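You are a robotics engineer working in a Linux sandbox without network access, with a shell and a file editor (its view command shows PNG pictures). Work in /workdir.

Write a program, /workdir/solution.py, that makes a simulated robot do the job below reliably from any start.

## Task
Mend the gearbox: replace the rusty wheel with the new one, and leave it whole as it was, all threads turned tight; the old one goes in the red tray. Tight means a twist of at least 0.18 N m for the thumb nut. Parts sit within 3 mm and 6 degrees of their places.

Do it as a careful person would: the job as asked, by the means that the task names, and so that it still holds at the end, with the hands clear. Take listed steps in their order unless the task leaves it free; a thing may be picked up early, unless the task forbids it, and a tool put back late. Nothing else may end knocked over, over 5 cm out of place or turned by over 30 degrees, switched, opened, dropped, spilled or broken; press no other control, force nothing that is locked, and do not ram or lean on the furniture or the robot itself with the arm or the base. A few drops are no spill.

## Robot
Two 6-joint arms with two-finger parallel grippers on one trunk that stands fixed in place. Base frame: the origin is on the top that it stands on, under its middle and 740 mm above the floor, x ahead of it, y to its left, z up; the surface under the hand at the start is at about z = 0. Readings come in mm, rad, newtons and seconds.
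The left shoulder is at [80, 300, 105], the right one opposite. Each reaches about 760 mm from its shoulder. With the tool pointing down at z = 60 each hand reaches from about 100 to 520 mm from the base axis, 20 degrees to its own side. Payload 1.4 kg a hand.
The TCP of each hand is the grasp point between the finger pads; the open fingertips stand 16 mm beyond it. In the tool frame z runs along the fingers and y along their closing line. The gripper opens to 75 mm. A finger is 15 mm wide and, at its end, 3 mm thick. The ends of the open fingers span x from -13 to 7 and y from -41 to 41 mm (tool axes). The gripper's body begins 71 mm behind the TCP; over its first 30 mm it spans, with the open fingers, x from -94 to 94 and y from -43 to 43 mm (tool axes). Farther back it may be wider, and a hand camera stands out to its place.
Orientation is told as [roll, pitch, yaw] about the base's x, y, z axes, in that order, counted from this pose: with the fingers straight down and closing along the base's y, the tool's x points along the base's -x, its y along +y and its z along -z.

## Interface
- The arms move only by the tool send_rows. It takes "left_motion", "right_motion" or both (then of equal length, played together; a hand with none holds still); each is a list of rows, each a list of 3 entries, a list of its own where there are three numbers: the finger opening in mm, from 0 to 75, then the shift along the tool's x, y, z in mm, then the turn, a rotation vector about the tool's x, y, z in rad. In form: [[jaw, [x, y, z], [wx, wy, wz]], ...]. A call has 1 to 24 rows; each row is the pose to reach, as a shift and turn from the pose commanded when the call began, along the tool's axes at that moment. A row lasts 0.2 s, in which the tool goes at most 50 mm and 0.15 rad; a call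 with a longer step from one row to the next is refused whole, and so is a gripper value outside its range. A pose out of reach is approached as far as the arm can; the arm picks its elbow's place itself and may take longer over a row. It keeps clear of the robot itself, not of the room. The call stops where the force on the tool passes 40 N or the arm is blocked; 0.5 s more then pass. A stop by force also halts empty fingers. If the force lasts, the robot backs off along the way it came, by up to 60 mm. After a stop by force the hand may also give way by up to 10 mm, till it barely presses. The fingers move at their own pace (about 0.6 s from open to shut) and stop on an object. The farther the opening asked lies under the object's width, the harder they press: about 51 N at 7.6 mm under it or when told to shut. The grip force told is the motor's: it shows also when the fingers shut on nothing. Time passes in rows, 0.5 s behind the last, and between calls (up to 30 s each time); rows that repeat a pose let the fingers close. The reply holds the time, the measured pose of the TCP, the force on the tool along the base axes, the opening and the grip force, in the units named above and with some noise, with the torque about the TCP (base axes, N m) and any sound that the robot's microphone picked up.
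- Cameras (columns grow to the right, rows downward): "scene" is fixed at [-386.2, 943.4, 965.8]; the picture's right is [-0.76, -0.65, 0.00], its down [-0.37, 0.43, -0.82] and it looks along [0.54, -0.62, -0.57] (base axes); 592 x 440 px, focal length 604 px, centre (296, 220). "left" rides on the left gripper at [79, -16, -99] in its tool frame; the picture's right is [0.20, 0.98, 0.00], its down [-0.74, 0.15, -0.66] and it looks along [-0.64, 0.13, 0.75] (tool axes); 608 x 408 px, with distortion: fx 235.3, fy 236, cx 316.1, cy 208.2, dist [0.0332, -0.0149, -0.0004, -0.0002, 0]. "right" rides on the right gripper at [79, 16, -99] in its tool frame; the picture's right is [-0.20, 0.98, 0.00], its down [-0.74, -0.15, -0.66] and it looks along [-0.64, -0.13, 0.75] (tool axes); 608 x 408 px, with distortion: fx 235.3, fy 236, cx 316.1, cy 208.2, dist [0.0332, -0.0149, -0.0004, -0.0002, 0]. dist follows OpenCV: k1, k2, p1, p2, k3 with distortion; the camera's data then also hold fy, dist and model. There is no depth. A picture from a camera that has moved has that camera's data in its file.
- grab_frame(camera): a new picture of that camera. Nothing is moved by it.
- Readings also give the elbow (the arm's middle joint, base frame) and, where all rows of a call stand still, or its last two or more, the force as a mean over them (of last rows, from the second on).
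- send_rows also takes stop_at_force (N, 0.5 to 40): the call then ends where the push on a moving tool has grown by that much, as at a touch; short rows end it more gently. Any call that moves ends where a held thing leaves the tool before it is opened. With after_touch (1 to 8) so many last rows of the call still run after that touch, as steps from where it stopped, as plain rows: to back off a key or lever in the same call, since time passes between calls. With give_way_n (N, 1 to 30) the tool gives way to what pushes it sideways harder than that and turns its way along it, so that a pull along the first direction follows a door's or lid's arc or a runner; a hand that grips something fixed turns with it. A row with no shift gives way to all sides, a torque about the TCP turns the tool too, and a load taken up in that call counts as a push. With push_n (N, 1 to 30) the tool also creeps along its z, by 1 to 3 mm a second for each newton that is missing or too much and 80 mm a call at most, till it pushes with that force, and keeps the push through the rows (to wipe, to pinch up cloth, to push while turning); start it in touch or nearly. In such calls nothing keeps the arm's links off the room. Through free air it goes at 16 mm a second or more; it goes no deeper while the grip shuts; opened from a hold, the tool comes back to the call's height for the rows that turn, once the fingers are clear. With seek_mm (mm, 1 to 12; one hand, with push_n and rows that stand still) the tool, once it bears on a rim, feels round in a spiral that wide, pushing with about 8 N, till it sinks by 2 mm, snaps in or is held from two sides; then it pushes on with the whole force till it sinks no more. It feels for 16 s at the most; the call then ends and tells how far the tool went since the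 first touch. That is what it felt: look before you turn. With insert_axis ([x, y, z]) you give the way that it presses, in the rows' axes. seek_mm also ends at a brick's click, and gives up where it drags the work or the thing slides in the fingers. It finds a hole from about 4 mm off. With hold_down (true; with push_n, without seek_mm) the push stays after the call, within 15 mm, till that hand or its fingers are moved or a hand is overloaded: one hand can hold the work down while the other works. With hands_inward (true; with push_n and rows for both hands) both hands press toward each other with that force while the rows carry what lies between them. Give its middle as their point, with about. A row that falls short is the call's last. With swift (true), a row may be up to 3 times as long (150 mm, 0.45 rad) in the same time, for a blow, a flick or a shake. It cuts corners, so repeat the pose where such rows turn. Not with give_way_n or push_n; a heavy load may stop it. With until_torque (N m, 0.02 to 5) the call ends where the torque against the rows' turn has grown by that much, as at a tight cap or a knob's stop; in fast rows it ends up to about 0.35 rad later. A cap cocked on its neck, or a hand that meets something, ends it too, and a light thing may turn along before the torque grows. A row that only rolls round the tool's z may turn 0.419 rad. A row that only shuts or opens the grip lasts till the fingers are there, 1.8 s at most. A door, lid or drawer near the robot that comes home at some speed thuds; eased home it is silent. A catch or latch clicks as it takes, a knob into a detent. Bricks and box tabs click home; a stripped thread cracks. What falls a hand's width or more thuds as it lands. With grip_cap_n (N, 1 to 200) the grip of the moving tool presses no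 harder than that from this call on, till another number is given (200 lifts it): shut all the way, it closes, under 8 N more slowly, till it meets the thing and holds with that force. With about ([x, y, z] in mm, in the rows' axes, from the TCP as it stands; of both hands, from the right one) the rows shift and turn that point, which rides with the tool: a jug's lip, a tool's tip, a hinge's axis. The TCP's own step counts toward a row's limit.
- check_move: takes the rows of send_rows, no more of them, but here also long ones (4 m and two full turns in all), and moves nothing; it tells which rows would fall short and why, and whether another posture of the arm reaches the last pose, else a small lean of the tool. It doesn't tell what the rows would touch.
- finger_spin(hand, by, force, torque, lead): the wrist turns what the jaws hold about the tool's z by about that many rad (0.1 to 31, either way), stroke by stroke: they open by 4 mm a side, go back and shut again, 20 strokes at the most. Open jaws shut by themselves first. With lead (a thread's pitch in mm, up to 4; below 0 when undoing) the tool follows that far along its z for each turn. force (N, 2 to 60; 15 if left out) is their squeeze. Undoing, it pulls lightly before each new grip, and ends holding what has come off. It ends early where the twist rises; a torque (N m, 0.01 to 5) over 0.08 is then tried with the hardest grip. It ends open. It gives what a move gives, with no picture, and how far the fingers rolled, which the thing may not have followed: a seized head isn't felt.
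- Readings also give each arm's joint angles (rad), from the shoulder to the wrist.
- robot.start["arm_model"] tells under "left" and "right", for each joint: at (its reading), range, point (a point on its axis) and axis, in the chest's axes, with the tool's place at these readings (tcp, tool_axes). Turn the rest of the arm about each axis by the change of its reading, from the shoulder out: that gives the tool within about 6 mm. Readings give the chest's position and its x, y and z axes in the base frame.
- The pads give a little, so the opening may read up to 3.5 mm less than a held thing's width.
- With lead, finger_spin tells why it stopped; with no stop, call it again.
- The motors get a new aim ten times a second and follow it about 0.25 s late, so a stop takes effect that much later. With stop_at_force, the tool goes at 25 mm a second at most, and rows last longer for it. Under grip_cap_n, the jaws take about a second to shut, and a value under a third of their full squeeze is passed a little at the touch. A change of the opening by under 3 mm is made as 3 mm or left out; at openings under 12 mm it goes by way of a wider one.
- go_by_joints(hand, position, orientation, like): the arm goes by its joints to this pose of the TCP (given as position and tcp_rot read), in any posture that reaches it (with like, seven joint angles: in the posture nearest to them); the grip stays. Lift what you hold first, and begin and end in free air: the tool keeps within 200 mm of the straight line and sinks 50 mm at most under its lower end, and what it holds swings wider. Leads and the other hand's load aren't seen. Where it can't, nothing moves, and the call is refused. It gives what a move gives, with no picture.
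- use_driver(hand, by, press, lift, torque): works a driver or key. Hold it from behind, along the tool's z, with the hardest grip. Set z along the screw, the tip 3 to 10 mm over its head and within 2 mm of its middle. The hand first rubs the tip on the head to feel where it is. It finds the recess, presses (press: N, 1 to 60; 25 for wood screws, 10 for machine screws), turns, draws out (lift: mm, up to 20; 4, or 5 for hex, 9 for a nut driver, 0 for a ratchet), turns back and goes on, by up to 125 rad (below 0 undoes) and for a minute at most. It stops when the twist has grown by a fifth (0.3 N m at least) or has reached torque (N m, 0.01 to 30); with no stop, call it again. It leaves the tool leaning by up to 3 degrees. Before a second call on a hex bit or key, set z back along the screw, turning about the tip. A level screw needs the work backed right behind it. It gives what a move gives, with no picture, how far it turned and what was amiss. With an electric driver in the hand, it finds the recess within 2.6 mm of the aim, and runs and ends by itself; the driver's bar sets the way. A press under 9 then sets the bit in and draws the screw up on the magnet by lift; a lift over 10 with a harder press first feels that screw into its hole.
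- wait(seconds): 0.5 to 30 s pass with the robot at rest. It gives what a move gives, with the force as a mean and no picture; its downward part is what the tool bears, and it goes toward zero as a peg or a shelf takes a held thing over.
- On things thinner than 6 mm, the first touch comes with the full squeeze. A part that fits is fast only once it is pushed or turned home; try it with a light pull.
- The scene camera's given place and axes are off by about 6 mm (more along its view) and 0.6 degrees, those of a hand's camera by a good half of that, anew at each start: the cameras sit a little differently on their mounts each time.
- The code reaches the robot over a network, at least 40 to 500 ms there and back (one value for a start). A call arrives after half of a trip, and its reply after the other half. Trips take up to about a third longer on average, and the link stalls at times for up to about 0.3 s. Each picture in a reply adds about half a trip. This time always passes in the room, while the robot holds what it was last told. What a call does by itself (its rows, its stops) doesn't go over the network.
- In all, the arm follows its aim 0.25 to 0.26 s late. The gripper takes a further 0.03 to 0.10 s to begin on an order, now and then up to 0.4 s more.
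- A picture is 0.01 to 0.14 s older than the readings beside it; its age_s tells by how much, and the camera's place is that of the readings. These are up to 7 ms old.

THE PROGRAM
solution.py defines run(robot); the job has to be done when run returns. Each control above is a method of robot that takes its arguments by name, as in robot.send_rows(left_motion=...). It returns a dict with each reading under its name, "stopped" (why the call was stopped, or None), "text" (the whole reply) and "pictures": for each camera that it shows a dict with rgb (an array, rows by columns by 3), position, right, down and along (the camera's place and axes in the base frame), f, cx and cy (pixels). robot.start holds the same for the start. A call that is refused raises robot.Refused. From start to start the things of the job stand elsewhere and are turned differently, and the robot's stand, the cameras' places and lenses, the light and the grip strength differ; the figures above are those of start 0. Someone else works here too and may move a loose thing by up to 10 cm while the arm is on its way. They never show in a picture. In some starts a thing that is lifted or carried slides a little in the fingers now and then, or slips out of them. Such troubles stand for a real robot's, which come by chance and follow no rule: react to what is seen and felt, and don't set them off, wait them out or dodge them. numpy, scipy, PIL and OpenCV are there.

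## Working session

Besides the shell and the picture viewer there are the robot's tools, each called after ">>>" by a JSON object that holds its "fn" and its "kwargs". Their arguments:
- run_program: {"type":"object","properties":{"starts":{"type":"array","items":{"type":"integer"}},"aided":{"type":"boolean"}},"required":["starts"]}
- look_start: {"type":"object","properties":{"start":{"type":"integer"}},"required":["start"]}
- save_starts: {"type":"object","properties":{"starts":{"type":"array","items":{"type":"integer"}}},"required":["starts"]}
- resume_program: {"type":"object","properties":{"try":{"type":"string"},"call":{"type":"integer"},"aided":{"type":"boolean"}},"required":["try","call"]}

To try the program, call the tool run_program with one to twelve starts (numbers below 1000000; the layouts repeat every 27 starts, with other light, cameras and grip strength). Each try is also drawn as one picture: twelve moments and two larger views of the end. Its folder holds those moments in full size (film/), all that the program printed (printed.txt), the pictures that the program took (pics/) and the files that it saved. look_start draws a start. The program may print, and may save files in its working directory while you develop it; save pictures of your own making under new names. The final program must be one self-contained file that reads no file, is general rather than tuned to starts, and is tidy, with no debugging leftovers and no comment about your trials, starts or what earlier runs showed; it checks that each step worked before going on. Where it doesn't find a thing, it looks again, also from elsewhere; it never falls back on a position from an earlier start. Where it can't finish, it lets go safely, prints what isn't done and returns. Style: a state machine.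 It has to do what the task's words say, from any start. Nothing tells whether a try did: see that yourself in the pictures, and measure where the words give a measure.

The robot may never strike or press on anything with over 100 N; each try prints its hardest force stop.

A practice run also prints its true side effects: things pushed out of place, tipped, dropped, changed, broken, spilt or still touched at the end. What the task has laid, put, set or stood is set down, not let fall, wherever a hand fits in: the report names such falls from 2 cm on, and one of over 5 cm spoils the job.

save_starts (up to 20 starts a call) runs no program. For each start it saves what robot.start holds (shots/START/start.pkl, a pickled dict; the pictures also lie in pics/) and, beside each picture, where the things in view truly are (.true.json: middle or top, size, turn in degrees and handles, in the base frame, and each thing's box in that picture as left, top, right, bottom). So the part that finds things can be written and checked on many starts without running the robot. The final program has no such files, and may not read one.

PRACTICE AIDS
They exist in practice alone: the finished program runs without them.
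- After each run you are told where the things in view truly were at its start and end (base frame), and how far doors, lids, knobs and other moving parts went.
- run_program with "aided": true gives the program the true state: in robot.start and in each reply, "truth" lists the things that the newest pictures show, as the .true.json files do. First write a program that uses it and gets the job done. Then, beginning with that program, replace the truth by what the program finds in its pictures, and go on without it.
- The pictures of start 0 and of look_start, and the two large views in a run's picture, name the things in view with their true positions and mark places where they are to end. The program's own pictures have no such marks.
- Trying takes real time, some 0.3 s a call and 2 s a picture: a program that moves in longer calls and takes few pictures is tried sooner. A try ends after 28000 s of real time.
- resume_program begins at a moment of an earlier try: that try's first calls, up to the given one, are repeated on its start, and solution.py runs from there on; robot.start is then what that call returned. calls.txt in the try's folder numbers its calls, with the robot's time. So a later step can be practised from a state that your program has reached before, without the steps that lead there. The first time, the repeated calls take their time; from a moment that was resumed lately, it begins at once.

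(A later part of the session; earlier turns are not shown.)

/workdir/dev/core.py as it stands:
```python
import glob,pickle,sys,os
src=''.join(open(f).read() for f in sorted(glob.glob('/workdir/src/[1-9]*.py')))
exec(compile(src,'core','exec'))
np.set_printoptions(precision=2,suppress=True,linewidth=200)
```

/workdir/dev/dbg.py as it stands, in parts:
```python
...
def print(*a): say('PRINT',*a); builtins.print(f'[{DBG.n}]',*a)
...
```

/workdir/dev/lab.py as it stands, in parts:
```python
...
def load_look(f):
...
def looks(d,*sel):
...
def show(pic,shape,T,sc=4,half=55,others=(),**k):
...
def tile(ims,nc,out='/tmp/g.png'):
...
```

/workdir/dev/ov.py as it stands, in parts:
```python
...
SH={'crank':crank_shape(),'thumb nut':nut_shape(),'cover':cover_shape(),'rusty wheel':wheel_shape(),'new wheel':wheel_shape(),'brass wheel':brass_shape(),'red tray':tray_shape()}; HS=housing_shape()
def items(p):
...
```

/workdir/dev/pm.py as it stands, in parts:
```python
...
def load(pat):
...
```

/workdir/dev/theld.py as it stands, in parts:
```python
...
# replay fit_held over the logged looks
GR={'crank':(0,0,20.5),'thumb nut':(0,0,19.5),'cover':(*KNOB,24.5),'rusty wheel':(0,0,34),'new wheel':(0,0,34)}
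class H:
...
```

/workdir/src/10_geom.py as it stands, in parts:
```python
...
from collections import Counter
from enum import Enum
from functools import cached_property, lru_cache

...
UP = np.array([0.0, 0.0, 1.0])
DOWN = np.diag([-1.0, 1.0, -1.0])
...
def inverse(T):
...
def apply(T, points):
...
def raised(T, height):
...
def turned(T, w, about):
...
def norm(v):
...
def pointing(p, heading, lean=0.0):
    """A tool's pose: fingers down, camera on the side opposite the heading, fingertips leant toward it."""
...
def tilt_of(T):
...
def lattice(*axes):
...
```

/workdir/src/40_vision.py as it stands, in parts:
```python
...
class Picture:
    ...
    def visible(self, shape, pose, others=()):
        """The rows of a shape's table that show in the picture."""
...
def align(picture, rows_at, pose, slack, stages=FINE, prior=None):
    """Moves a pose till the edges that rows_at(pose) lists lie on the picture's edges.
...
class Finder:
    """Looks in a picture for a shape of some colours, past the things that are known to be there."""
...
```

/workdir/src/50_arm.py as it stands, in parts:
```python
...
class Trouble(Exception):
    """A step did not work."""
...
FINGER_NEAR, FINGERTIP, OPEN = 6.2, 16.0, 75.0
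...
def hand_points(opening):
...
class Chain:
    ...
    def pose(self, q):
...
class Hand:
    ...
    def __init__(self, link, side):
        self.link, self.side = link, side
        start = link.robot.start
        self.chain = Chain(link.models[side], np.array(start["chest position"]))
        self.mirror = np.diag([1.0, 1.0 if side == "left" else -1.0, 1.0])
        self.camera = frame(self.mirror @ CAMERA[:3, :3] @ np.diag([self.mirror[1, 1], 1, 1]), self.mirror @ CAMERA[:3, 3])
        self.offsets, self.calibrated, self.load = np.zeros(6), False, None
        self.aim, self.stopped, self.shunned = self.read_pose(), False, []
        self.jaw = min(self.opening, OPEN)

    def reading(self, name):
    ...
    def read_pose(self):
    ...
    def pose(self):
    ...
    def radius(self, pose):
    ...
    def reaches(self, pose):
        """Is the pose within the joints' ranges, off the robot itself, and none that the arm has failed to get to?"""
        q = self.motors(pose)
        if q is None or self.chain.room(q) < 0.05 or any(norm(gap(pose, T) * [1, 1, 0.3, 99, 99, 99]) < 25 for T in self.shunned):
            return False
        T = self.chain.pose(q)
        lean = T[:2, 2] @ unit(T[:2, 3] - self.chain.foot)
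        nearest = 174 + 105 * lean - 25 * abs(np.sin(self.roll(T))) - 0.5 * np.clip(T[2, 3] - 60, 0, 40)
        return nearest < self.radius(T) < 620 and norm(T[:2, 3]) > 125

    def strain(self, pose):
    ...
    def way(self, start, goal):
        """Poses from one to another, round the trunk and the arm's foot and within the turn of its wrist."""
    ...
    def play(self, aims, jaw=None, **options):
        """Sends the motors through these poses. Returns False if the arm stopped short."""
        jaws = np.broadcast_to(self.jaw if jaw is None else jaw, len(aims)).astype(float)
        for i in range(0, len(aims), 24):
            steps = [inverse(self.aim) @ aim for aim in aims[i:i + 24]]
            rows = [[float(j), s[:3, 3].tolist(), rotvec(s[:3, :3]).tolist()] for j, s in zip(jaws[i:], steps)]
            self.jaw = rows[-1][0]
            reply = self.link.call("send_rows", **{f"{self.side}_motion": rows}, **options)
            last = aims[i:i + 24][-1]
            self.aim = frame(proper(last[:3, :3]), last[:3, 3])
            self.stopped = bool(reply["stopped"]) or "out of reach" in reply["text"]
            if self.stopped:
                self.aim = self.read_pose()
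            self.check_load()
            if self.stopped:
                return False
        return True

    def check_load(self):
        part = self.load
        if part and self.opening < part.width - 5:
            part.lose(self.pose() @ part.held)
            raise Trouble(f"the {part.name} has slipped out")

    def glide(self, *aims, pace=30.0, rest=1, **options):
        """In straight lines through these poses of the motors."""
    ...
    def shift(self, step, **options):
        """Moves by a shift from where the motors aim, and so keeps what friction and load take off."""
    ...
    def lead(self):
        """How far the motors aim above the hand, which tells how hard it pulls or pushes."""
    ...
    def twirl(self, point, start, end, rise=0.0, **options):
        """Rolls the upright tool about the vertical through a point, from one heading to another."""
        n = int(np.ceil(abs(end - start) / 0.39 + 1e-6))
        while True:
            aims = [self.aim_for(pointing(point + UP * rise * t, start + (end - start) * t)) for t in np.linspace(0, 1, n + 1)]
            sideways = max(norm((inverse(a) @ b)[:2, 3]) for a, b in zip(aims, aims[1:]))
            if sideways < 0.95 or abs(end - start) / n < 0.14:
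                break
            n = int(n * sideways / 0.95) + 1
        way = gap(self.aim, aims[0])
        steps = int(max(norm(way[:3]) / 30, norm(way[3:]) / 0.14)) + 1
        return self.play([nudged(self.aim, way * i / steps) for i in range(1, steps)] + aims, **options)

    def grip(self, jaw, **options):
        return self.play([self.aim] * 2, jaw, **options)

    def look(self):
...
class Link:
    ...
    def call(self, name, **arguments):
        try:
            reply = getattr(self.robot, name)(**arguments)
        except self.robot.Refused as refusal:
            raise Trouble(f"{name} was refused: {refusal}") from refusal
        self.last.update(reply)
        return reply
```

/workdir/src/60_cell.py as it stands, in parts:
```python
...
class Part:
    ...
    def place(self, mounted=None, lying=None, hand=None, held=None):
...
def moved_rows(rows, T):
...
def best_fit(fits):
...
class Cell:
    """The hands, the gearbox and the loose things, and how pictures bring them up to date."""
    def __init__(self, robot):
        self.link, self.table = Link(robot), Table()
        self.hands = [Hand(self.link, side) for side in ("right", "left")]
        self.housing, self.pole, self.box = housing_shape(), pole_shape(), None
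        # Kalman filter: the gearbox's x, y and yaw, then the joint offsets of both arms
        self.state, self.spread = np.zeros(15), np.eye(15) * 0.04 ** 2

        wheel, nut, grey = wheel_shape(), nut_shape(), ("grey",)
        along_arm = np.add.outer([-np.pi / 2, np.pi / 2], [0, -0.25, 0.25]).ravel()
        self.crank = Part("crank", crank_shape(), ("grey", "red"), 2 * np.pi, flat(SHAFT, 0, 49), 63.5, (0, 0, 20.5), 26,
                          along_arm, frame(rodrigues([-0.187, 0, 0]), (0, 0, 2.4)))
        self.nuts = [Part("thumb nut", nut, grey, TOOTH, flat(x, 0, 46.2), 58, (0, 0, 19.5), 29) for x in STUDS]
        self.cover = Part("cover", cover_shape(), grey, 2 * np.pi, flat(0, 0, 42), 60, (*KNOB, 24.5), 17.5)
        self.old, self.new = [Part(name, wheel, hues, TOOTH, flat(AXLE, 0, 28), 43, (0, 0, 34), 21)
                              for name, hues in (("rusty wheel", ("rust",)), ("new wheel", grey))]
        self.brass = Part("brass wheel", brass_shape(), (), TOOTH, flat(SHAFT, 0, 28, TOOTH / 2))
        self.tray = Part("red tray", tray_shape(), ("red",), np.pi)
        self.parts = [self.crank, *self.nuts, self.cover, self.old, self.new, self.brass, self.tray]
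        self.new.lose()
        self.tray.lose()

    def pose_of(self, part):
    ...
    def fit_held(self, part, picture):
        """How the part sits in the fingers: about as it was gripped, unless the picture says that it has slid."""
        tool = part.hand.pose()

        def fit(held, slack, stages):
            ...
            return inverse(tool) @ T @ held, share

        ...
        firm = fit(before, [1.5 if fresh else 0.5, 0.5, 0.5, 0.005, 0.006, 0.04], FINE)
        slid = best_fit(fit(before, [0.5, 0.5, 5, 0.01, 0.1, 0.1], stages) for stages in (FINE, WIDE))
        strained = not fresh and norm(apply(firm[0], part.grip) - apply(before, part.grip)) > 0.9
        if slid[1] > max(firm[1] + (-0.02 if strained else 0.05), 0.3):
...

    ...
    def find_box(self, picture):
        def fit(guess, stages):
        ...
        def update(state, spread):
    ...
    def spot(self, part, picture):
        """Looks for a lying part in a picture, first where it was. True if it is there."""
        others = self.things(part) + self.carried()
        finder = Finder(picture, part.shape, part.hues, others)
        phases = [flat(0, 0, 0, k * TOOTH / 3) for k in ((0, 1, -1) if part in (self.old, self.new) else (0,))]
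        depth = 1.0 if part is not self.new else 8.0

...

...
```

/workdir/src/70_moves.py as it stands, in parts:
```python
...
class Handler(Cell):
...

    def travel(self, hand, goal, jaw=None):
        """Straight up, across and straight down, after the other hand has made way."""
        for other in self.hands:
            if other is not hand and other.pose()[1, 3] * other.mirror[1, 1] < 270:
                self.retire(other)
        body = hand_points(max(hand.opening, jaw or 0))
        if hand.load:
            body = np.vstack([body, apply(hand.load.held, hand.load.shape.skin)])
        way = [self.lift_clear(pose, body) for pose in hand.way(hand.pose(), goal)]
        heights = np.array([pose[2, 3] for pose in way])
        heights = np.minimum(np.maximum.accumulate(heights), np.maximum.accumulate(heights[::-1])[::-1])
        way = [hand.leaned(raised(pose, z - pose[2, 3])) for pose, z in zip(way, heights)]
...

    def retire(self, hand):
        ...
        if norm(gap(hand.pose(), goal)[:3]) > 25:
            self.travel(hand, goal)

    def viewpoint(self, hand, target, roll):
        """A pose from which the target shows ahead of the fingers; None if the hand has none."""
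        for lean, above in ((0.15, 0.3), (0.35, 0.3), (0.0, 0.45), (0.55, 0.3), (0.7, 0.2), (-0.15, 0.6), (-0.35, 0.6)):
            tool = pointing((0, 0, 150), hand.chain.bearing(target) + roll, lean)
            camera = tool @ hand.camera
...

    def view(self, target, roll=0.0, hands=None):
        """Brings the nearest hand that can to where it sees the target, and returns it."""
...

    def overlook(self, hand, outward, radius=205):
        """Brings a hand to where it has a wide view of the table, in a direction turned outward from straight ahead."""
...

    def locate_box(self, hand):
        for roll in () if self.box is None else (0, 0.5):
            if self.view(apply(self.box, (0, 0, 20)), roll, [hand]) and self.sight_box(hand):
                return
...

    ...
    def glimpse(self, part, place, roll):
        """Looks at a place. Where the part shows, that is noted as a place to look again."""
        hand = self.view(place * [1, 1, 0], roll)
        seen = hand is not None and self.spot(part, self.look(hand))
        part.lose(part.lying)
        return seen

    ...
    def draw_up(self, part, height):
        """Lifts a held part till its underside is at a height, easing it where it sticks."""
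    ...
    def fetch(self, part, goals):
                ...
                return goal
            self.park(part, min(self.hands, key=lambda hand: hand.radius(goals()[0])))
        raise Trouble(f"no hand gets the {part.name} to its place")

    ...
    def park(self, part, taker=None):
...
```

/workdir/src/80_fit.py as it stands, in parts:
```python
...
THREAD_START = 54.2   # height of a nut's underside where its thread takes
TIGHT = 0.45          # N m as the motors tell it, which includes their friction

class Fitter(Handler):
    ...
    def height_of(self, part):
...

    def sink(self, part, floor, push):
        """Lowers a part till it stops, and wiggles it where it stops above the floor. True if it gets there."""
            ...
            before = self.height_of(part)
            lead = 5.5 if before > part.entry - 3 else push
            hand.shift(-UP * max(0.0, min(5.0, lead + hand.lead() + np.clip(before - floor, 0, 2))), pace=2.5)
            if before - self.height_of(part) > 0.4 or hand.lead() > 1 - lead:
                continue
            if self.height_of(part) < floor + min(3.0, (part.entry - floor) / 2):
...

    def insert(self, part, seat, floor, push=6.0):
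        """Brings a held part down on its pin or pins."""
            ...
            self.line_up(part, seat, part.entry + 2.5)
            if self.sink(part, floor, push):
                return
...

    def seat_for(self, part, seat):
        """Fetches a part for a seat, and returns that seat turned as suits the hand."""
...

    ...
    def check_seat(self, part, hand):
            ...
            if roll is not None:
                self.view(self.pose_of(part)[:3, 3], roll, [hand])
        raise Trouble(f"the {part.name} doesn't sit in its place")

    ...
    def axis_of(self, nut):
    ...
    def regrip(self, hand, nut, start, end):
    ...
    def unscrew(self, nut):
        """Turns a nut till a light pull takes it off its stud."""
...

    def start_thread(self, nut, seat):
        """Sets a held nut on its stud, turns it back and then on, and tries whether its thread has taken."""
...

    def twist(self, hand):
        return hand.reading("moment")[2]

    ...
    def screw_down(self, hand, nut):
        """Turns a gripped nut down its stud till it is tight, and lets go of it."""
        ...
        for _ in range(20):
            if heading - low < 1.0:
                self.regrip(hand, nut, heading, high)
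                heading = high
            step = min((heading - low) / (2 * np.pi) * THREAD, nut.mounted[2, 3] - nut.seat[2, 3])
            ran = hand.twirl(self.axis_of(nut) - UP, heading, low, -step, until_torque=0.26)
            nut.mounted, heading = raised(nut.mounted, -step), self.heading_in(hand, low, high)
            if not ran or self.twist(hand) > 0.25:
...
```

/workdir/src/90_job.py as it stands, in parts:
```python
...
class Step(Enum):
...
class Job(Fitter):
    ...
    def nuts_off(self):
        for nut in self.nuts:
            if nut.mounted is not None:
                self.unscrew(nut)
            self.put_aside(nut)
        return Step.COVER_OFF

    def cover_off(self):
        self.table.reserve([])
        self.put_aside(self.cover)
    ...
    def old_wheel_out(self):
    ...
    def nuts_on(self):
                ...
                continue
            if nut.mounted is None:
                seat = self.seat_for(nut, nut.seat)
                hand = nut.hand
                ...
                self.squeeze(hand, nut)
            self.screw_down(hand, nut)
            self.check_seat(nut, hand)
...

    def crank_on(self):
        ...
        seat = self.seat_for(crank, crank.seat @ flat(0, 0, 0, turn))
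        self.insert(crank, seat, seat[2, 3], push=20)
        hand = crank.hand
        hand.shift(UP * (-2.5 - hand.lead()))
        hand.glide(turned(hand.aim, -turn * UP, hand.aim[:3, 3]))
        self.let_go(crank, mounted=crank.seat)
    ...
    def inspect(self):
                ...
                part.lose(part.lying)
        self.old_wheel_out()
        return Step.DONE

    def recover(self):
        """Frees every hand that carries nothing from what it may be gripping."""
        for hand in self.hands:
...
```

```bash
cd /workdir && python3 - <<'E'
import re
def sub(f,a,b,n=1):
    s=open(f).read(); assert s.count(a)>=1,(f,a); assert n!=1 or s.count(a)==1,(f,a,s.count(a)); open(f,'w').write(s.replace(a,b))
def between(f,a,b,new):
    s=open(f).read(); i=s.index(a); j=s.index(b,i); open(f,'w').write(s[:i]+new+s[j:])
A='src/50_arm.py'
sub(A,"self.aim, self.stopped, self.shunned = self.read_pose(), False, []","self.aim, self.adrift, self.stopped, self.shunned = self.read_pose(), True, False, []")
sub(A,"""            if self.stopped:
                self.aim = self.read_pose()
""","""            if self.stopped:
                self.aim, self.adrift = self.read_pose(), True
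""")
sub(A,"""    def check_load(self):""",'''    def anchor(self):
        """Rows count from the motors' aim, which a stop leaves only roughly known. This sets it outright."""
        if self.adrift:
            angles = Rotation.from_matrix(self.aim[:3, :3] @ DOWN).as_euler("xyz")
            with suppress(Trouble):
                self.link.call("go_by_joints", hand=self.side, position=self.aim[:3, 3].tolist(),
                               orientation=angles.tolist(), like=self.reading("joint angles"))
                self.adrift = False

    def check_load(self):''')
sub(A,"""        return nearest < self.radius(T) < 620 and norm(T[:2, 3]) > 125
""","""        across = T[1, 3] * self.mirror[1, 1] < -150 or norm(T[:2, 3] - self.chain.foot * [1, -1]) < 230
        return nearest < self.radius(T) < 620 and norm(T[:2, 3]) > 125 and not across
""")
between(A,"        n = int(np.ceil(abs(end - start) / 0.39","    def grip(self, jaw",'''        shares = np.linspace(0, 1, 2 + int(abs(end - start) / 0.135))
        poses = [pointing(point + UP * rise * t, start + (end - start) * t) for t in shares]
        return self.glide(*map(self.aim_for, poses), rest=0, **options)

''')
sub(A,"""        self.last.update(reply)
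        return reply
""","""        self.last.update(reply)
        return reply

    def heard(self, sound):
        return sound in self.last["text"].partition("heard:")[2]
""")
sub('src/10_geom.py',"from enum import Enum\n","from contextlib import suppress\nfrom enum import Enum\n")

C='src/60_cell.py'
sub(C,"""        slid = best_fit(fit(before, [0.5, 0.5, 5, 0.01, 0.1, 0.1], stages) for stages in (FINE, WIDE))
""","""        tries = [(0, FINE), (0, WIDE)] + [(depth, FINE) for depth in (3, 6, 9, 12) if not fresh]
        slid = best_fit(fit(raised(before, depth), [0.5, 0.5, 5, 0.01, 0.1, 0.1], stages) for depth, stages in tries)
""")
sub(C,"(0, 0, 34), 21)","(0, 0, 30.5), 21)")
sub(C,"(*KNOB, 24.5), 17.5)","(*KNOB, 23.5), 17.5)")
sub(C,"""        finder = Finder(picture, part.shape, part.hues, others)
""","""        finder = Finder(picture, part.shape, part.hues, [thing for thing in others if thing[0] is not self.tray.shape])
""")
sub(C,"depth = 1.0 if part is not self.new else 8.0","depth = 8.0 if part in (self.old, self.new) else 1.0")

M='src/70_moves.py'
between(M,'    def travel(self, hand, goal, jaw=None):','        body = hand_points(max(hand.opening','''    def travel(self, hand, goal, jaw=None):
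        """Brings a hand to a pose, after the other hand has made way."""
        for other in self.hands:
            if other is not hand and other.pose()[1, 3] * other.mirror[1, 1] < 270:
                self.retire(other)
        self.hop(hand, goal, jaw)

    def hop(self, hand, goal, jaw=None):
        """Straight up, across and straight down."""
        hand.anchor()
''')
sub(M,"            self.travel(hand, goal)\n","            self.hop(hand, goal)\n")
between(M,'        for lean, above in ((0.15, 0.3)','            tool = pointing((0, 0, 150)','''        options = lattice([-0.35, -0.15, 0.0, 0.15, 0.35, 0.55, 0.7], [0.15, 0.3, 0.45, 0.6, 0.7])
        for lean, above in options[np.argsort(abs(options - [0.15, 0.3]) @ [1, 1.6])]:
''')
between(M,'    def view(self, target, roll=0.0, hands=None):','    def overlook','''    def nearest_hand(self, point):
        return min(self.hands, key=lambda hand: norm(point[:2] - hand.chain.foot))

    def view(self, hand, target, roll=0.0):
        """Brings a hand to where it sees the target. False if there is no such place."""
        tool = self.viewpoint(hand, target, roll)
        if tool is not None:
            self.travel(hand, tool, None if hand.load else OPEN)
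        return tool is not None

''')
sub(M,"if self.view(apply(self.box, (0, 0, 20)), roll, [hand]) and","if self.view(hand, apply(self.box, (0, 0, 20)), roll) and")
sub(M,"""        hand = self.view(place * [1, 1, 0], roll)
        seen = hand is not None and self.spot(part, self.look(hand))
""","""        hand = self.nearest_hand(place)
        seen = self.view(hand, place * [1, 1, 0], roll) and self.spot(part, self.look(hand))
""")
sub(M,"self.park(part, min(self.hands, key=lambda hand: hand.radius(goals()[0])))","self.park(part, self.nearest_hand(goals()[0][:3, 3]))")

F='src/80_fit.py'
sub(F,"self.view(self.pose_of(part)[:3, 3], roll, [hand])","self.view(hand, self.pose_of(part)[:3, 3], roll)")
sub(F,"def sink(self, part, floor, push):","def sink(self, part, floor):")
sub(F,"""            lead = 5.5 if before > part.entry - 3 else push
            hand.shift(-UP * max(0.0, min(5.0, lead + hand.lead() + np.clip(before - floor, 0, 2))), pace=2.5)
            if before - self.height_of(part) > 0.4 or hand.lead() > 1 - lead:
""","""            hand.shift(-UP * np.clip(PRESS + hand.lead() + np.clip(before - floor, 0, 2), 0, 5), pace=2.5)
            if before - self.height_of(part) > 0.4 or hand.lead() > 1 - PRESS:
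""")
sub(F,"def insert(self, part, seat, floor, push=6.0):","def insert(self, part, seat, floor):")
sub(F,"if self.sink(part, floor, push):","if self.sink(part, floor):")
sub(F,"TIGHT = 0.45 ","PRESS = 6.0           # how far under a part the motors aim to seat it\nTIGHT = 0.45 ")
sub(F,"""    def seat_for(self, part, seat):""",'''    def snap_home(self, part):
        """Pushes a push fit harder and harder till it snaps home, and eases off."""
        hand, home = part.hand, False
        while not (home or hand.stopped) and hand.reading("force")[2] < 32 and hand.lead() > -70:
            hand.shift(-UP * 4, pace=2)
            home = self.link.heard("snap")
        hand.shift(UP * (-2.5 - hand.lead()), pace=10)
        if not home:
            self.draw_up(part, part.entry + 5)
            raise Trouble(f"the {part.name} doesn't snap home")

    def seat_for(self, part, seat):''')
between(F,"    def start_thread(self, nut, seat):","    def twist(self, hand):","")
sub(F,"""            if heading - low < 1.0:
                self.regrip(hand, nut, heading, high)""","""            if heading - low < 1.0 or tilt_of(hand.pose()) > 0.07:
                self.regrip(hand, nut, heading, high)""")
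sub(F,"""            ran = hand.twirl(self.axis_of(nut) - UP, heading, low, -step, until_torque=0.26)
""","""            press = 3.5 if nut.mounted[2, 3] > THREAD_START - 1.2 else 1.0
            ran = hand.twirl(self.axis_of(nut) - UP * press, heading, low, -step, until_torque=0.26)
""")
J='src/90_job.py'
between(J,"            if nut.mounted is None:\n                seat","            self.screw_down(hand, nut)","""            if nut.mounted is not None:
                self.unscrew(nut)
            seat = self.seat_for(nut, nut.seat)
            self.insert(nut, seat, THREAD_START)
            hand = nut.hand
            nut.place(mounted=raised(seat, THREAD_START - seat[2, 3]))
""")
between(J,"        self.insert(crank, seat, seat[2, 3], push=20)","        hand.glide(turned(","""        self.insert(crank, seat, seat[2, 3])
        self.snap_home(crank)
        hand = crank.hand
""")
sub(J,"""        self.old_wheel_out()
        return Step.DONE
""","""        self.old_wheel_out()
        for part in (self.crank, *self.nuts, self.cover):
            self.check_seat(part, self.nearest_hand(self.box[:3, 3]))
        return Step.DONE
""")
E
sed -i "s/'cover':(\*KNOB,24.5),'rusty wheel':(0,0,34),'new wheel':(0,0,34)/'cover':(*KNOB,24.5),'rusty wheel':(0,0,34),'new wheel':(0,0,34)/" dev/theld.py
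time python3 dev/theld.py 020_start73 020_start67 020_start58 020_start75 2>&1 | cut -c1-260
```

```text
start73 46 crank: (-0.4,-0.6)(-0.5,-0.5)
start73 114 thumb nut: (0.6,-1.0)
start73 181 thumb nut: (-0.8,1.0)
start73 208 cover: (-0.2,0.0)(-0.1,0.1)
start73 232 rusty wheel: (0.2,-0.6)(0.2,8.5)SLID236(0.2,8.5)(0.2,8.5)(0.2,8.5)(0.2,8.5)(0.2,8.5)(0.2,8.4)(0.2,13.7)SLID265(0.5,13.8)(0.4,13.8)(0.4,13.8)(0.4,13.7)(0.4,13.7)(0.3,13.7)(0.3,13.7)(0.3,13.7)(0.3,13.7)(0.3,13.6)(0.3,13.7)(0.3,13.6)(0.3,13.7)(0.2,13.
start67 42 crank: (-0.4,-0.9)(-0.6,-0.7)
start67 112 thumb nut: (0.2,-0.5)
start67 168 thumb nut: (0.0,1.2)
start67 188 cover: (0.6,-0.1)(0.6,-0.1)
start67 216 rusty wheel: (-0.9,0.1)(-0.8,0.0)(-0.8,0.1)
start67 255 new wheel: (0.5,-0.7)(0.3,7.9)SLID259(0.7,8.2)(0.8,8.2)(0.8,8.2)(0.9,8.1)(0.6,11.6)SLID304(0.7,11.7)(0.7,11.7)(0.7,11.7)(0.6,11.7)
start67 351 cover: (-0.4,0.4)(-0.4,0.4)(-0.4,0.4)(-0.4,0.4)
start67 394 thumb nut: (-0.6,-0.5)(-0.6,-0.4)(-0.6,-0.5)(-0.6,-0.5)(-0.7,-0.5)(-0.6,-0.5)
start67 492 thumb nut: (-0.1,0.5)(-0.3,1.0)SLID495(-0.5,1.2)(-0.4,-0.1)SLID514(-0.6,0.1)(-0.6,0.1)(-0.7,0.1)SLID533(-0.9,0.4)SLID553(-1.0,0.6)(-1.0,0.6)(-1.0,0.6)(-1.0,0.6)(-1.1,0.3)SLID576(-1.3,0.5)(-1.3,0.5)(-1.3,0.5)(-1.3,0.5)(-1.4,0.3)(-1.4,0.4)(-1.4,0.4)(
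start58 45 crank: (0.2,-0.6)(0.0,-0.5)
start58 115 thumb nut: (0.4,-0.1)
start58 178 thumb nut: (-1.1,0.3)
start58 197 cover: (-0.0,-0.8)(-0.2,-0.8)
start58 222 rusty wheel: (0.6,1.1)(0.7,1.1)
start58 246 new wheel: (0.4,-0.5)(0.5,-0.4)(0.5,-0.4)(0.6,-0.6)(0.6,-0.6)
start58 292 cover: (0.4,-0.1)(0.6,-0.2)(0.6,-0.2)
start58 322 thumb nut: (0.8,-1.2)(0.7,-1.2)(0.7,-1.2)
start58 393 thumb nut: (-0.5,-1.0)(-0.5,-1.0)(-0.6,-1.0)(-0.5,-1.0)(-0.5,-1.0)(-0.6,-1.0)
start58 503 crank: (1.3,0.1)(1.2,0.1)(1.3,0.1)(1.3,0.1)
start75 41 crank: (0.3,0.4)(0.2,0.4)
start75 102 thumb nut: (1.0,0.7)
start75 182 thumb nut: (1.4,-1.3)
start75 207 cover: (0.9,-1.1)(1.0,-1.0)
start75 238 rusty wheel: (-0.1,2.1)(-0.0,2.2)
start75 264 new wheel: (-0.1,-0.8)(0.2,-0.6)(0.2,-0.6)(-0.3,-0.9)(-0.3,-0.8)
start75 298 cover: (-0.3,-0.9)(-0.4,-0.9)(-0.4,-0.9)(-0.4,-0.9)(-0.4,-0.9)(-0.4,-0.9)(-0.4,-0.9)
start75 361 thumb nut: (1.1,0.0)(0.8,-0.2)SLID365(0.7,-0.1)(0.7,-0.2)
real	0m11.020s
user	0m9.422s
sys	0m1.108s
```

```bash
cd /workdir && cat > dev/truthheld.py <<'E'
exec(open('/workdir/dev/lab.py').read())
# truth of the held part against the tool
NAME={'cover':'gear cover'}; MID={'crank':None,'thumb nut':8.5,'cover':11,'rusty wheel':17,'new wheel':17}
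d=sys.argv[1]; a,b=map(int,sys.argv[2].split('-'))
for p in looks(d,(a,b)):
    h=[q for q in p.D['extra']['parts'] if q['hand']==p.D['side']]
    if not h: continue
    q=h[0]; T=p.tool@q['held']; ts=[t for t in p.D['truth'] if t['name']==NAME.get(q['name'],q['name'])]
    if not ts: print(p.n,'unseen'); continue
    t=min(ts,key=lambda t:norm(np.array(t['centre'])-T[:3,3]))
    print(p.n,q['name'],'tool z',p.tool[2,3].round(1),'tilt',np.degrees(tilt_of(p.tool)).round(1),'| truth',t['centre'],'tilt',t['tilt'],'tool-above-centre',(p.tool[2,3]-t['centre'][2]).round(1),'| est tilt',np.degrees(tilt_of(T)).round(1),p.D['where'][-3:])
E
python3 dev/truthheld.py 020_start73 232-275 | cut -c1-170; python3 dev/truthheld.py 020_start67 255-310| cut -c1-170; python3 dev/truthheld.py 020_start67 492-560| cut -c1-170
```

```text
232 rusty wheel tool z 61.4 tilt 0.3 | truth [223.0, -31.0, 45.0] tilt 0 tool-above-centre 16.4 | est tilt 0.1 ['old_wheel_out', 'fetch', 'pick']
236 rusty wheel tool z 89.1 tilt 0.6 | truth [276.0, -346.0, 65.0] tilt 1 tool-above-centre 24.1 | est tilt 0.4 ['run', 'work', 'old_wheel_out']
240 rusty wheel tool z 86.4 tilt 0.7 | truth [276.0, -349.0, 62.0] tilt 1 tool-above-centre 24.4 | est tilt 0.5 ['run', 'work', 'old_wheel_out']
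244 rusty wheel tool z 85.1 tilt 0.6 | truth [277.0, -349.0, 61.0] tilt 1 tool-above-centre 24.1 | est tilt 0.3 ['run', 'work', 'old_wheel_out']
248 rusty wheel tool z 85.1 tilt 0.7 | truth [277.0, -350.0, 61.0] tilt 1 tool-above-centre 24.1 | est tilt 0.4 ['run', 'work', 'old_wheel_out']
252 rusty wheel tool z 85.1 tilt 0.7 | truth [277.0, -350.0, 61.0] tilt 1 tool-above-centre 24.1 | est tilt 0.5 ['run', 'work', 'old_wheel_out']
256 rusty wheel tool z 84.1 tilt 0.8 | truth [278.0, -352.0, 60.0] tilt 1 tool-above-centre 24.1 | est tilt 0.5 ['run', 'work', 'old_wheel_out']
260 rusty wheel tool z 85.5 tilt 0.7 | truth [277.0, -352.0, 61.0] tilt 1 tool-above-centre 24.5 | est tilt 0.4 ['run', 'work', 'old_wheel_out']
265 rusty wheel tool z 85.1 tilt 0.9 | truth [277.0, -351.0, 56.0] tilt 1 tool-above-centre 29.1 | est tilt 0.7 ['run', 'work', 'old_wheel_out']
271 rusty wheel tool z 84.5 tilt 0.4 | truth [276.0, -351.0, 56.0] tilt 1 tool-above-centre 28.5 | est tilt 0.2 ['run', 'work', 'old_wheel_out']
255 new wheel tool z 35.0 tilt 0.1 | truth [436.0, 33.0, 17.0] tilt 0 tool-above-centre 18.0 | est tilt 0.1 ['seat_for', 'fetch', 'pick']
259 new wheel tool z 106.5 tilt 0.8 | truth [276.0, -131.0, 81.0] tilt 1 tool-above-centre 25.5 | est tilt 0.8 ['brass_turn', 'see_box', 'sight_box']
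261 new wheel tool z 113.5 tilt 3.5 | truth [275.0, -131.0, 88.0] tilt 3 tool-above-centre 25.5 | est tilt 0.3 ['insert', 'see_box', 'sight_box']
267 new wheel tool z 86.8 tilt 0.2 | truth [273.0, -133.0, 61.0] tilt 0 tool-above-centre 25.8 | est tilt 0.2 ['line_up', 'see_box', 'sight_box']
276 new wheel tool z 87.4 tilt 0.4 | truth [273.0, -131.0, 62.0] tilt 0 tool-above-centre 25.4 | est tilt 0.1 ['line_up', 'see_box', 'sight_box']
285 new wheel tool z 88.2 tilt 0.4 | truth [273.0, -132.0, 62.0] tilt 0 tool-above-centre 26.2 | est tilt 0.1 ['line_up', 'see_box', 'sight_box']
304 new wheel tool z 86.6 tilt 0.4 | truth [273.0, -132.0, 57.0] tilt 2 tool-above-centre 29.6 | est tilt 0.2 ['line_up', 'see_box', 'sight_box']
492 thumb nut tool z 19.0 tilt 0.4 | truth [359.0, -315.0, 9.0] tilt 0 tool-above-centre 10.0 | est tilt 0.4 ['seat_for', 'fetch', 'pick']
495 thumb nut tool z 96.1 tilt 0.3 | truth [258.0, -226.0, 84.0] tilt 0 tool-above-centre 12.1 | est tilt 0.3 ['insert', 'see_box', 'sight_box']
505 thumb nut tool z 80.6 tilt 0.7 | truth [253.0, -225.0, 66.0] tilt 1 tool-above-centre 14.6 | est tilt 0.2 ['line_up', 'see_box', 'sight_box']
514 thumb nut tool z 81.1 tilt 3.2 | truth [250.0, -226.0, 66.0] tilt 1 tool-above-centre 15.1 | est tilt 0.3 ['line_up', 'see_box', 'sight_box']
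523 thumb nut tool z 79.9 tilt 6.0 | truth [250.0, -225.0, 65.0] tilt 3 tool-above-centre 14.9 | est tilt 0.4 ['line_up', 'see_box', 'sight_box']
532 thumb nut tool z 80.4 tilt 6.2 | truth [251.0, -225.0, 65.0] tilt 3 tool-above-centre 15.4 | est tilt 0.2 ['line_up', 'see_box', 'sight_box']
533 thumb nut tool z 80.0 tilt 6.3 | truth [251.0, -225.0, 65.0] tilt 3 tool-above-centre 15.0 | est tilt 0.2 ['line_up', 'see_box', 'sight_box']
553 thumb nut tool z 80.7 tilt 7.2 | truth [255.0, -226.0, 67.0] tilt 4 tool-above-centre 13.7 | est tilt 0.8 ['line_up', 'see_box', 'sight_box']
554 thumb nut tool z 80.9 tilt 7.6 | truth [255.0, -226.0, 67.0] tilt 4 tool-above-centre 13.9 | est tilt 1.2 ['line_up', 'see_box', 'sight_box']
555 thumb nut tool z 80.8 tilt 7.7 | truth [255.0, -226.0, 67.0] tilt 4 tool-above-centre 13.8 | est tilt 1.3 ['line_up', 'see_box', 'sight_box']
556 thumb nut tool z 81.0 tilt 7.6 | truth [255.0, -226.0, 67.0] tilt 4 tool-above-centre 14.0 | est tilt 1.2 ['line_up', 'see_box', 'sight_box']
557 thumb nut tool z 81.0 tilt 7.6 | truth [255.0, -226.0, 67.0] tilt 4 tool-above-centre 14.0 | est tilt 1.2 ['line_up', 'see_box', 'sight_box']
```

```bash
cd /workdir && python3 - <<'E'
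exec(open('dev/ov.py').read().split("if __name__")[0])
L=looks('020_start67',492,495,505,514)
h0=[q for q in L[1].D['extra']['parts'] if q['hand']][0]['held']
ims=[]
for dz in (0,4.5):
  for p in L:
    ims.append(show(p,SH['thumb nut'],p.tool@raised(h0,dz),sc=5,half=36,gam=0.5,rad=20))
tile(ims,4)
E
```

```text
(no output)
```

View /tmp/g.png

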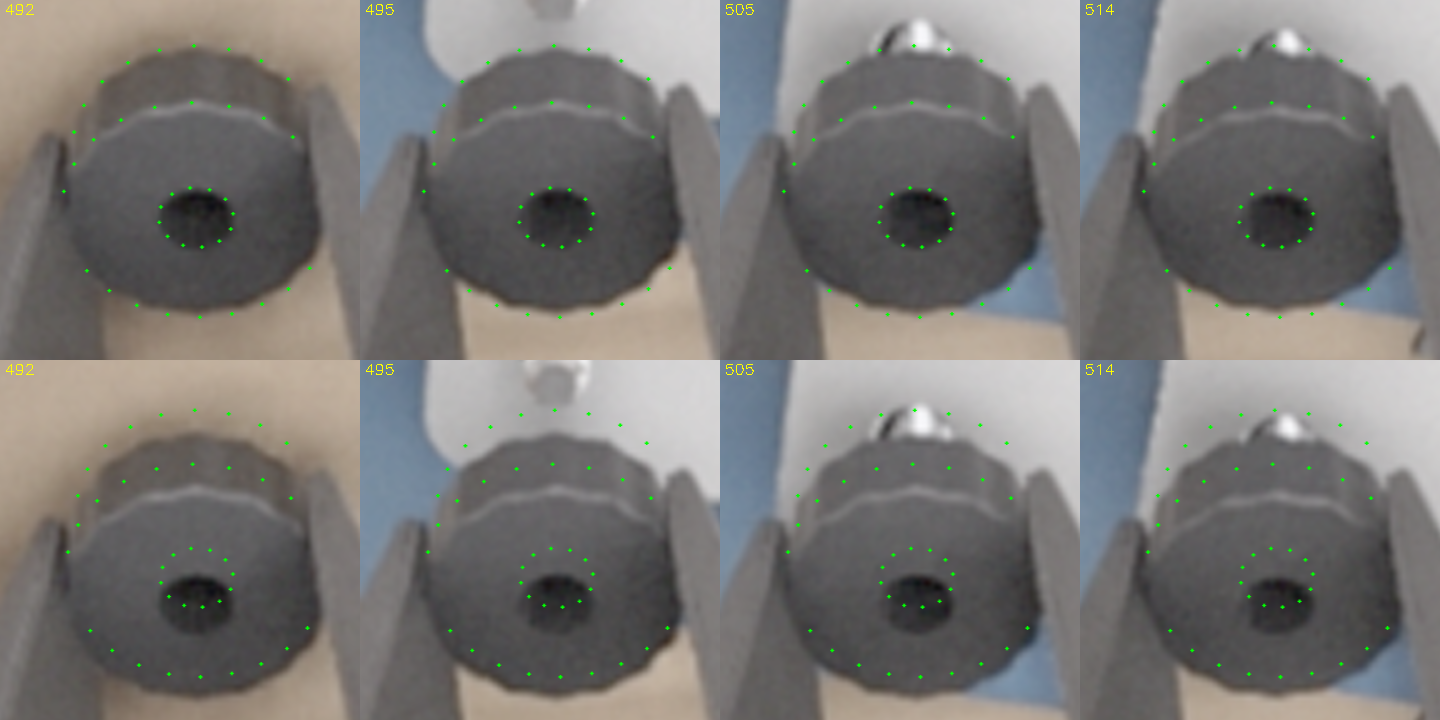

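```bash
cd /workdir && cat > dev/mkheld.py <<'E'
# collects looks at the gearbox with a held part, with the true place of the part's middle in the tool frame
exec(open('/workdir/dev/ov.py').read().split("if __name__")[0])
import os
NAME={'cover':'gear cover','new wheel':'rusty wheel'}
class Rb: pass
out=[]
for d in sorted(os.listdir('/workdir/runs')):
    if not d.startswith(tuple(sys.argv[1:])): continue
    S=pickle.load(open(sorted(glob.glob(f'/workdir/runs/{d}/state_*.pkl'))[0],'rb')); Rb.start=S['start']; c=Cell(Rb)
    L=looks(d); first={}
    if not L[0].D['truth']: continue
    for p in L[:12]:
        for t in p.D['truth']:
            if 'centre' in t and not any(norm(np.array(t['centre'])-u)<20 for u in first.get(t['name'],[])): first.setdefault(t['name'],[]).append(np.array(t['centre']))
    grp=0; prev=None
    for p in L:
        E=p.D['extra']; ks=[k for k,q in enumerate(E['parts']) if q['hand']==p.D['side']]
        if not ks: prev=None; continue
        k=ks[0]; q=E['parts'][k]; name=q['name']
        if prev!=k: grp+=1; prev=k; p0=p; 
        if not set(p.D['where'])&{'line_up','insert'}: continue
        for part,e in zip(c.parts,E['parts']): part.mounted=e['mounted']; part.hand=None; part.lost=True
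        c.carried=lambda: [(SH[name],p.tool@q['held'])]; c.box=E['box']
        seen,share=c.find_box(p)
        if share<0.42: continue
        tn=NAME.get(name,name); ts=[t for t in p.D['truth'] if t['name']==('gear cover' if name=='cover' else name)]
        if not ts: continue
        T=p.tool@q['held']; t=min(ts,key=lambda t:norm(np.array(t['centre'])-T[:3,3])); tc=np.array(t['centre'])
        seatc=min(first[tn],key=lambda u:norm(u-tc))
        mid={'thumb nut':(0,0,8.8),'new wheel':(0,0,17),'cover':(0,-8.2,11),'crank':(0,49.4,27)}[name]
        Y=E['box'][:3,:3]
        true=apply(seen,apply(c.parts[k].seat,mid)+Y.T@(tc-seatc))
        out.append(dict(d=d,n=p.n,file=p.file,first=p0.file,name=name,grp=grp,mid=np.array(mid),true=apply(inverse(p.tool),true),held=q['held'],held0=p0.D['extra']['parts'][k]['held']))
pickle.dump(out,open('/tmp/held_'+'_'.join(sys.argv[1:])+'.pkl','wb')); print(len(out))
E
(time python3 dev/mkheld.py 020) 2>&1 | tail -4; python3 - <<'E'
exec(open('/workdir/dev/ov.py').read().split("if __name__")[0])
H=pickle.load(open('/tmp/held_020.pkl','rb'))
import itertools
for key,g in itertools.groupby(H,lambda h:(h['d'],h['grp'],h['name'])):
    g=list(g); e=np.array([apply(h['held'],h['mid'])-h['true'] for h in g[1:] or g])
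    print(key[0][-7:],key[2].ljust(10),len(g),'logged err',np.median(e,0).round(1))
E
```

```text
real	0m24.534s
user	0m18.031s
sys	0m3.460s
start58 new wheel  3 logged err [ 1.2 -0.8 -1.9]
start58 cover      2 logged err [0.3 0.2 0.3]
start58 thumb nut  2 logged err [ 1.6  1.  -1.4]
start58 thumb nut  5 logged err [ 0.8 -0.3 -2.2]
start58 crank      3 logged err [ 0.   0.6 -0.1]
start59 new wheel  3 logged err [ 0.9 -0.7 -2.3]
start59 cover      2 logged err [-0.4 -0.6 -0.5]
start59 thumb nut  6 logged err [ 0.6  0.3 -1.4]
start59 thumb nut  5 logged err [ 0.3  0.1 -0.3]
start59 crank      3 logged err [-0.1 -1.5 -1.2]
start63 new wheel  6 logged err [-0.2  0.  -0.4]
start63 cover      4 logged err [-0.1  0.3 -0.5]
start63 thumb nut  2 logged err [ 0.2 -0.4 -0.8]
start63 thumb nut  4 logged err [ 1.2 -0.1 -1.5]
start63 crank      2 logged err [ 1.5  0.4 -1.2]
start63 crank      3 logged err [ 1.1 -0.2 -1.2]
start65 new wheel  4 logged err [ 0.  -0.1 -0.1]
start65 cover      6 logged err [ 0.2  0.5 -0.2]
start65 thumb nut  6 logged err [ 1.5 -0.2 -1. ]
start65 thumb nut  2 logged err [ 2.3 -0.  -1.4]
start65 crank      2 logged err [ 0.1 -0.3 -1. ]
start67 new wheel  9 logged err [ 0.  -0.  -1.2]
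start67 cover      3 logged err [0.3 0.1 0.1]
start67 thumb nut  5 logged err [ 1.5  0.3 -0.8]
start67 thumb nut  25 logged err [ 1.7  0.3 -3.6]
start72 new wheel  2 logged err [-0.8 -0.1  0.3]
start72 cover      2 logged err [-0.5  0.6  0.3]
start72 thumb nut  2 logged err [ 0.4 -0.  -1.5]
start72 thumb nut  4 logged err [ 0.7  0.2 -1.4]
start72 crank      6 logged err [-0.6 -0.   0.6]
start75 new wheel  3 logged err [ 0.4 -0.5 -0.7]
start75 cover      6 logged err [-0.3  0.6 -0.6]
start75 thumb nut  3 logged err [ 0.9  0.3 -0.1]
start77 new wheel  3 logged err [ 1.4  0.1 -1.5]
start77 cover      2 logged err [ 0.2  0.3 -0. ]
start77 thumb nut  2 logged err [ 0.6  0.9 -0.8]
start77 thumb nut  4 logged err [ 0.7 -0.  -1.2]
start77 crank      6 logged err [ 0.3 -1.3 -0.5]
start81 new wheel  4 logged err [ 0.8  0.2 -1.4]
start81 cover      5 logged err [0.1 0.6 0.2]
start81 thumb nut  2 logged err [ 0.3  0.1 -1.5]
start81 thumb nut  2 logged err [ 1.   0.4 -1.1]
start82 new wheel  4 logged err [-0.3  0.  -0.4]
start82 cover      2 logged err [ 0.9  0.3 -0.5]
start82 thumb nut  4 logged err [ 0.6 -1.5 -0.6]
start82 thumb nut  2 logged err [ 1.3 -1.  -1.3]
start82 crank      6 logged err [ 0.9 -0.9 -0.8]
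```

```bash
cd /workdir && python3 dev/mkheld.py 018 && cat > /tmp/t.py <<'E'
exec(open('/workdir/dev/ov.py').read().split("if __name__")[0])
H=pickle.load(open('/tmp/held_020.pkl','rb'))+pickle.load(open('/tmp/held_018.pkl','rb'))
import itertools,collections
R=collections.defaultdict(list)
SL={'free':[6,.5,6,.005,.006,.04],'mid':[3,.5,3,.005,.006,.04]}
for key,g in itertools.groupby(H,lambda h:(h['d'],h['grp'],h['name'])):
    g=list(g)[:4]; name=key[2]; true=np.median([h['true'] for h in g],0); mid=g[0]['mid']
    if name=='new wheel' and '67' in key[0]: continue
    row={'log':apply(g[-1]['held'],mid)-true}
    for tag,slack in SL.items():
        es=[]
        for f in [g[0]['first']]+[h['file'] for h in g]:
            p=load_look(f); held=g[0]['held']
            T,share=align(p,lambda T:moved_rows(p.visible(SH[name],T@held),held),p.tool,slack,FINE+FINE[1:])
            es.append(apply(inverse(p.tool)@T@held,mid)-true)
        row[tag+'_first']=es[0]; row[tag]=np.median(es[1:],0)
    for k,v in row.items(): R[name,k].append(v)
    if '67' in key[0]: print(key,{k:v.round(1) for k,v in row.items()})
for k,v in sorted(R.items()): v=np.array(v); print(k,len(v),'mean',v.mean(0).round(1),'sd',v.std(0).round(1),'max',abs(v).max(0).round(1))
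E
python3 /tmp/t.py
```

```text
97
('020_start67', 7, 'cover') {'log': array([-0. ,  0.1,  0.1]), 'free_first': array([-0.1,  0.1,  0. ]), 'free': array([-0. ,  0.1,  0.1]), 'mid_first': array([-0.1,  0.1,  0. ]), 'mid': array([-0. ,  0.1,  0.1])}
('020_start67', 8, 'thumb nut') {'log': array([ 1.5,  0.3, -0.9]), 'free_first': array([ 1.2,  0.4, -0.4]), 'free': array([ 0.9,  0.3, -0.2]), 'mid_first': array([ 1.4,  0.4, -0.7]), 'mid': array([ 1. ,  0.3, -0.3])}
('020_start67', 9, 'thumb nut') {'log': array([ 1.7,  0.5, -4.1]), 'free_first': array([ 0.2,  0.2, -2.3]), 'free': array([-0.4, -0. , -1.5]), 'mid_first': array([ 0.3,  0.2, -2.5]), 'mid': array([-0.2,  0. , -1.8])}
('cover', 'free') 13 mean [ 0.1  0.1 -0.3] sd [0.4 0.3 0.3] max [0.9 0.6 0.9]
('cover', 'free_first') 13 mean [-0.   0.1 -0.2] sd [0.4 0.3 0.3] max [0.9 0.6 0.8]
('cover', 'log') 13 mean [ 0.1  0.1 -0.3] sd [0.4 0.3 0.3] max [0.9 0.6 0.8]
('cover', 'mid') 13 mean [ 0.1  0.1 -0.3] sd [0.4 0.3 0.3] max [0.9 0.6 0.9]
('cover', 'mid_first') 13 mean [-0.   0.1 -0.2] sd [0.4 0.3 0.3] max [0.9 0.6 0.8]
('crank', 'free') 8 mean [-0.1 -0.3  0.3] sd [0.5 0.7 1.2] max [0.9 1.3 3.3]
('crank', 'free_first') 8 mean [ 0.1 -0.2 -0.1] sd [1.  0.5 0.6] max [2.2 0.9 1.3]
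('crank', 'log') 8 mean [ 0.4 -0.4 -0.8] sd [0.6 0.7 0.6] max [1.4 1.3 1.5]
('crank', 'mid') 8 mean [-0.  -0.3  0.1] sd [0.5 0.7 1.1] max [1.  1.3 2.7]
('crank', 'mid_first') 8 mean [ 0.  -0.2 -0.1] sd [0.8 0.5 0.7] max [1.6 0.9 1.2]
('new wheel', 'free') 13 mean [ 0.6 -0.4 -1.1] sd [0.8 0.4 1.1] max [1.6 1.  2.9]
('new wheel', 'free_first') 13 mean [ 0.2 -0.3 -0.9] sd [0.7 0.4 1.1] max [1.2 0.9 3.3]
('new wheel', 'log') 13 mean [ 0.4 -0.4 -0.9] sd [0.6 0.4 0.9] max [1.3 1.  2.5]
('new wheel', 'mid') 13 mean [ 0.6 -0.3 -1.2] sd [0.7 0.5 0.9] max [1.5 1.  2.8]
('new wheel', 'mid_first') 13 mean [ 0.2 -0.3 -0.9] sd [0.6 0.4 1. ] max [1.2 0.9 3.2]
('thumb nut', 'free') 22 mean [ 0.3 -0.1 -0.4] sd [0.7 0.6 0.8] max [1.6 1.3 2. ]
('thumb nut', 'free_first') 22 mean [ 0.7 -0.  -1. ] sd [0.7 0.6 0.7] max [2.1 1.3 2.3]
('thumb nut', 'log') 22 mean [ 0.4  0.  -0.6] sd [1.7 0.6 2. ] max [5.7 1.3 6.2]
('thumb nut', 'mid') 22 mean [ 0.4 -0.1 -0.5] sd [0.7 0.6 0.8] max [1.7 1.3 2. ]
('thumb nut', 'mid_first') 22 mean [ 0.8 -0.  -1. ] sd [0.7 0.6 0.7] max [2.2 1.3 2.5]
```

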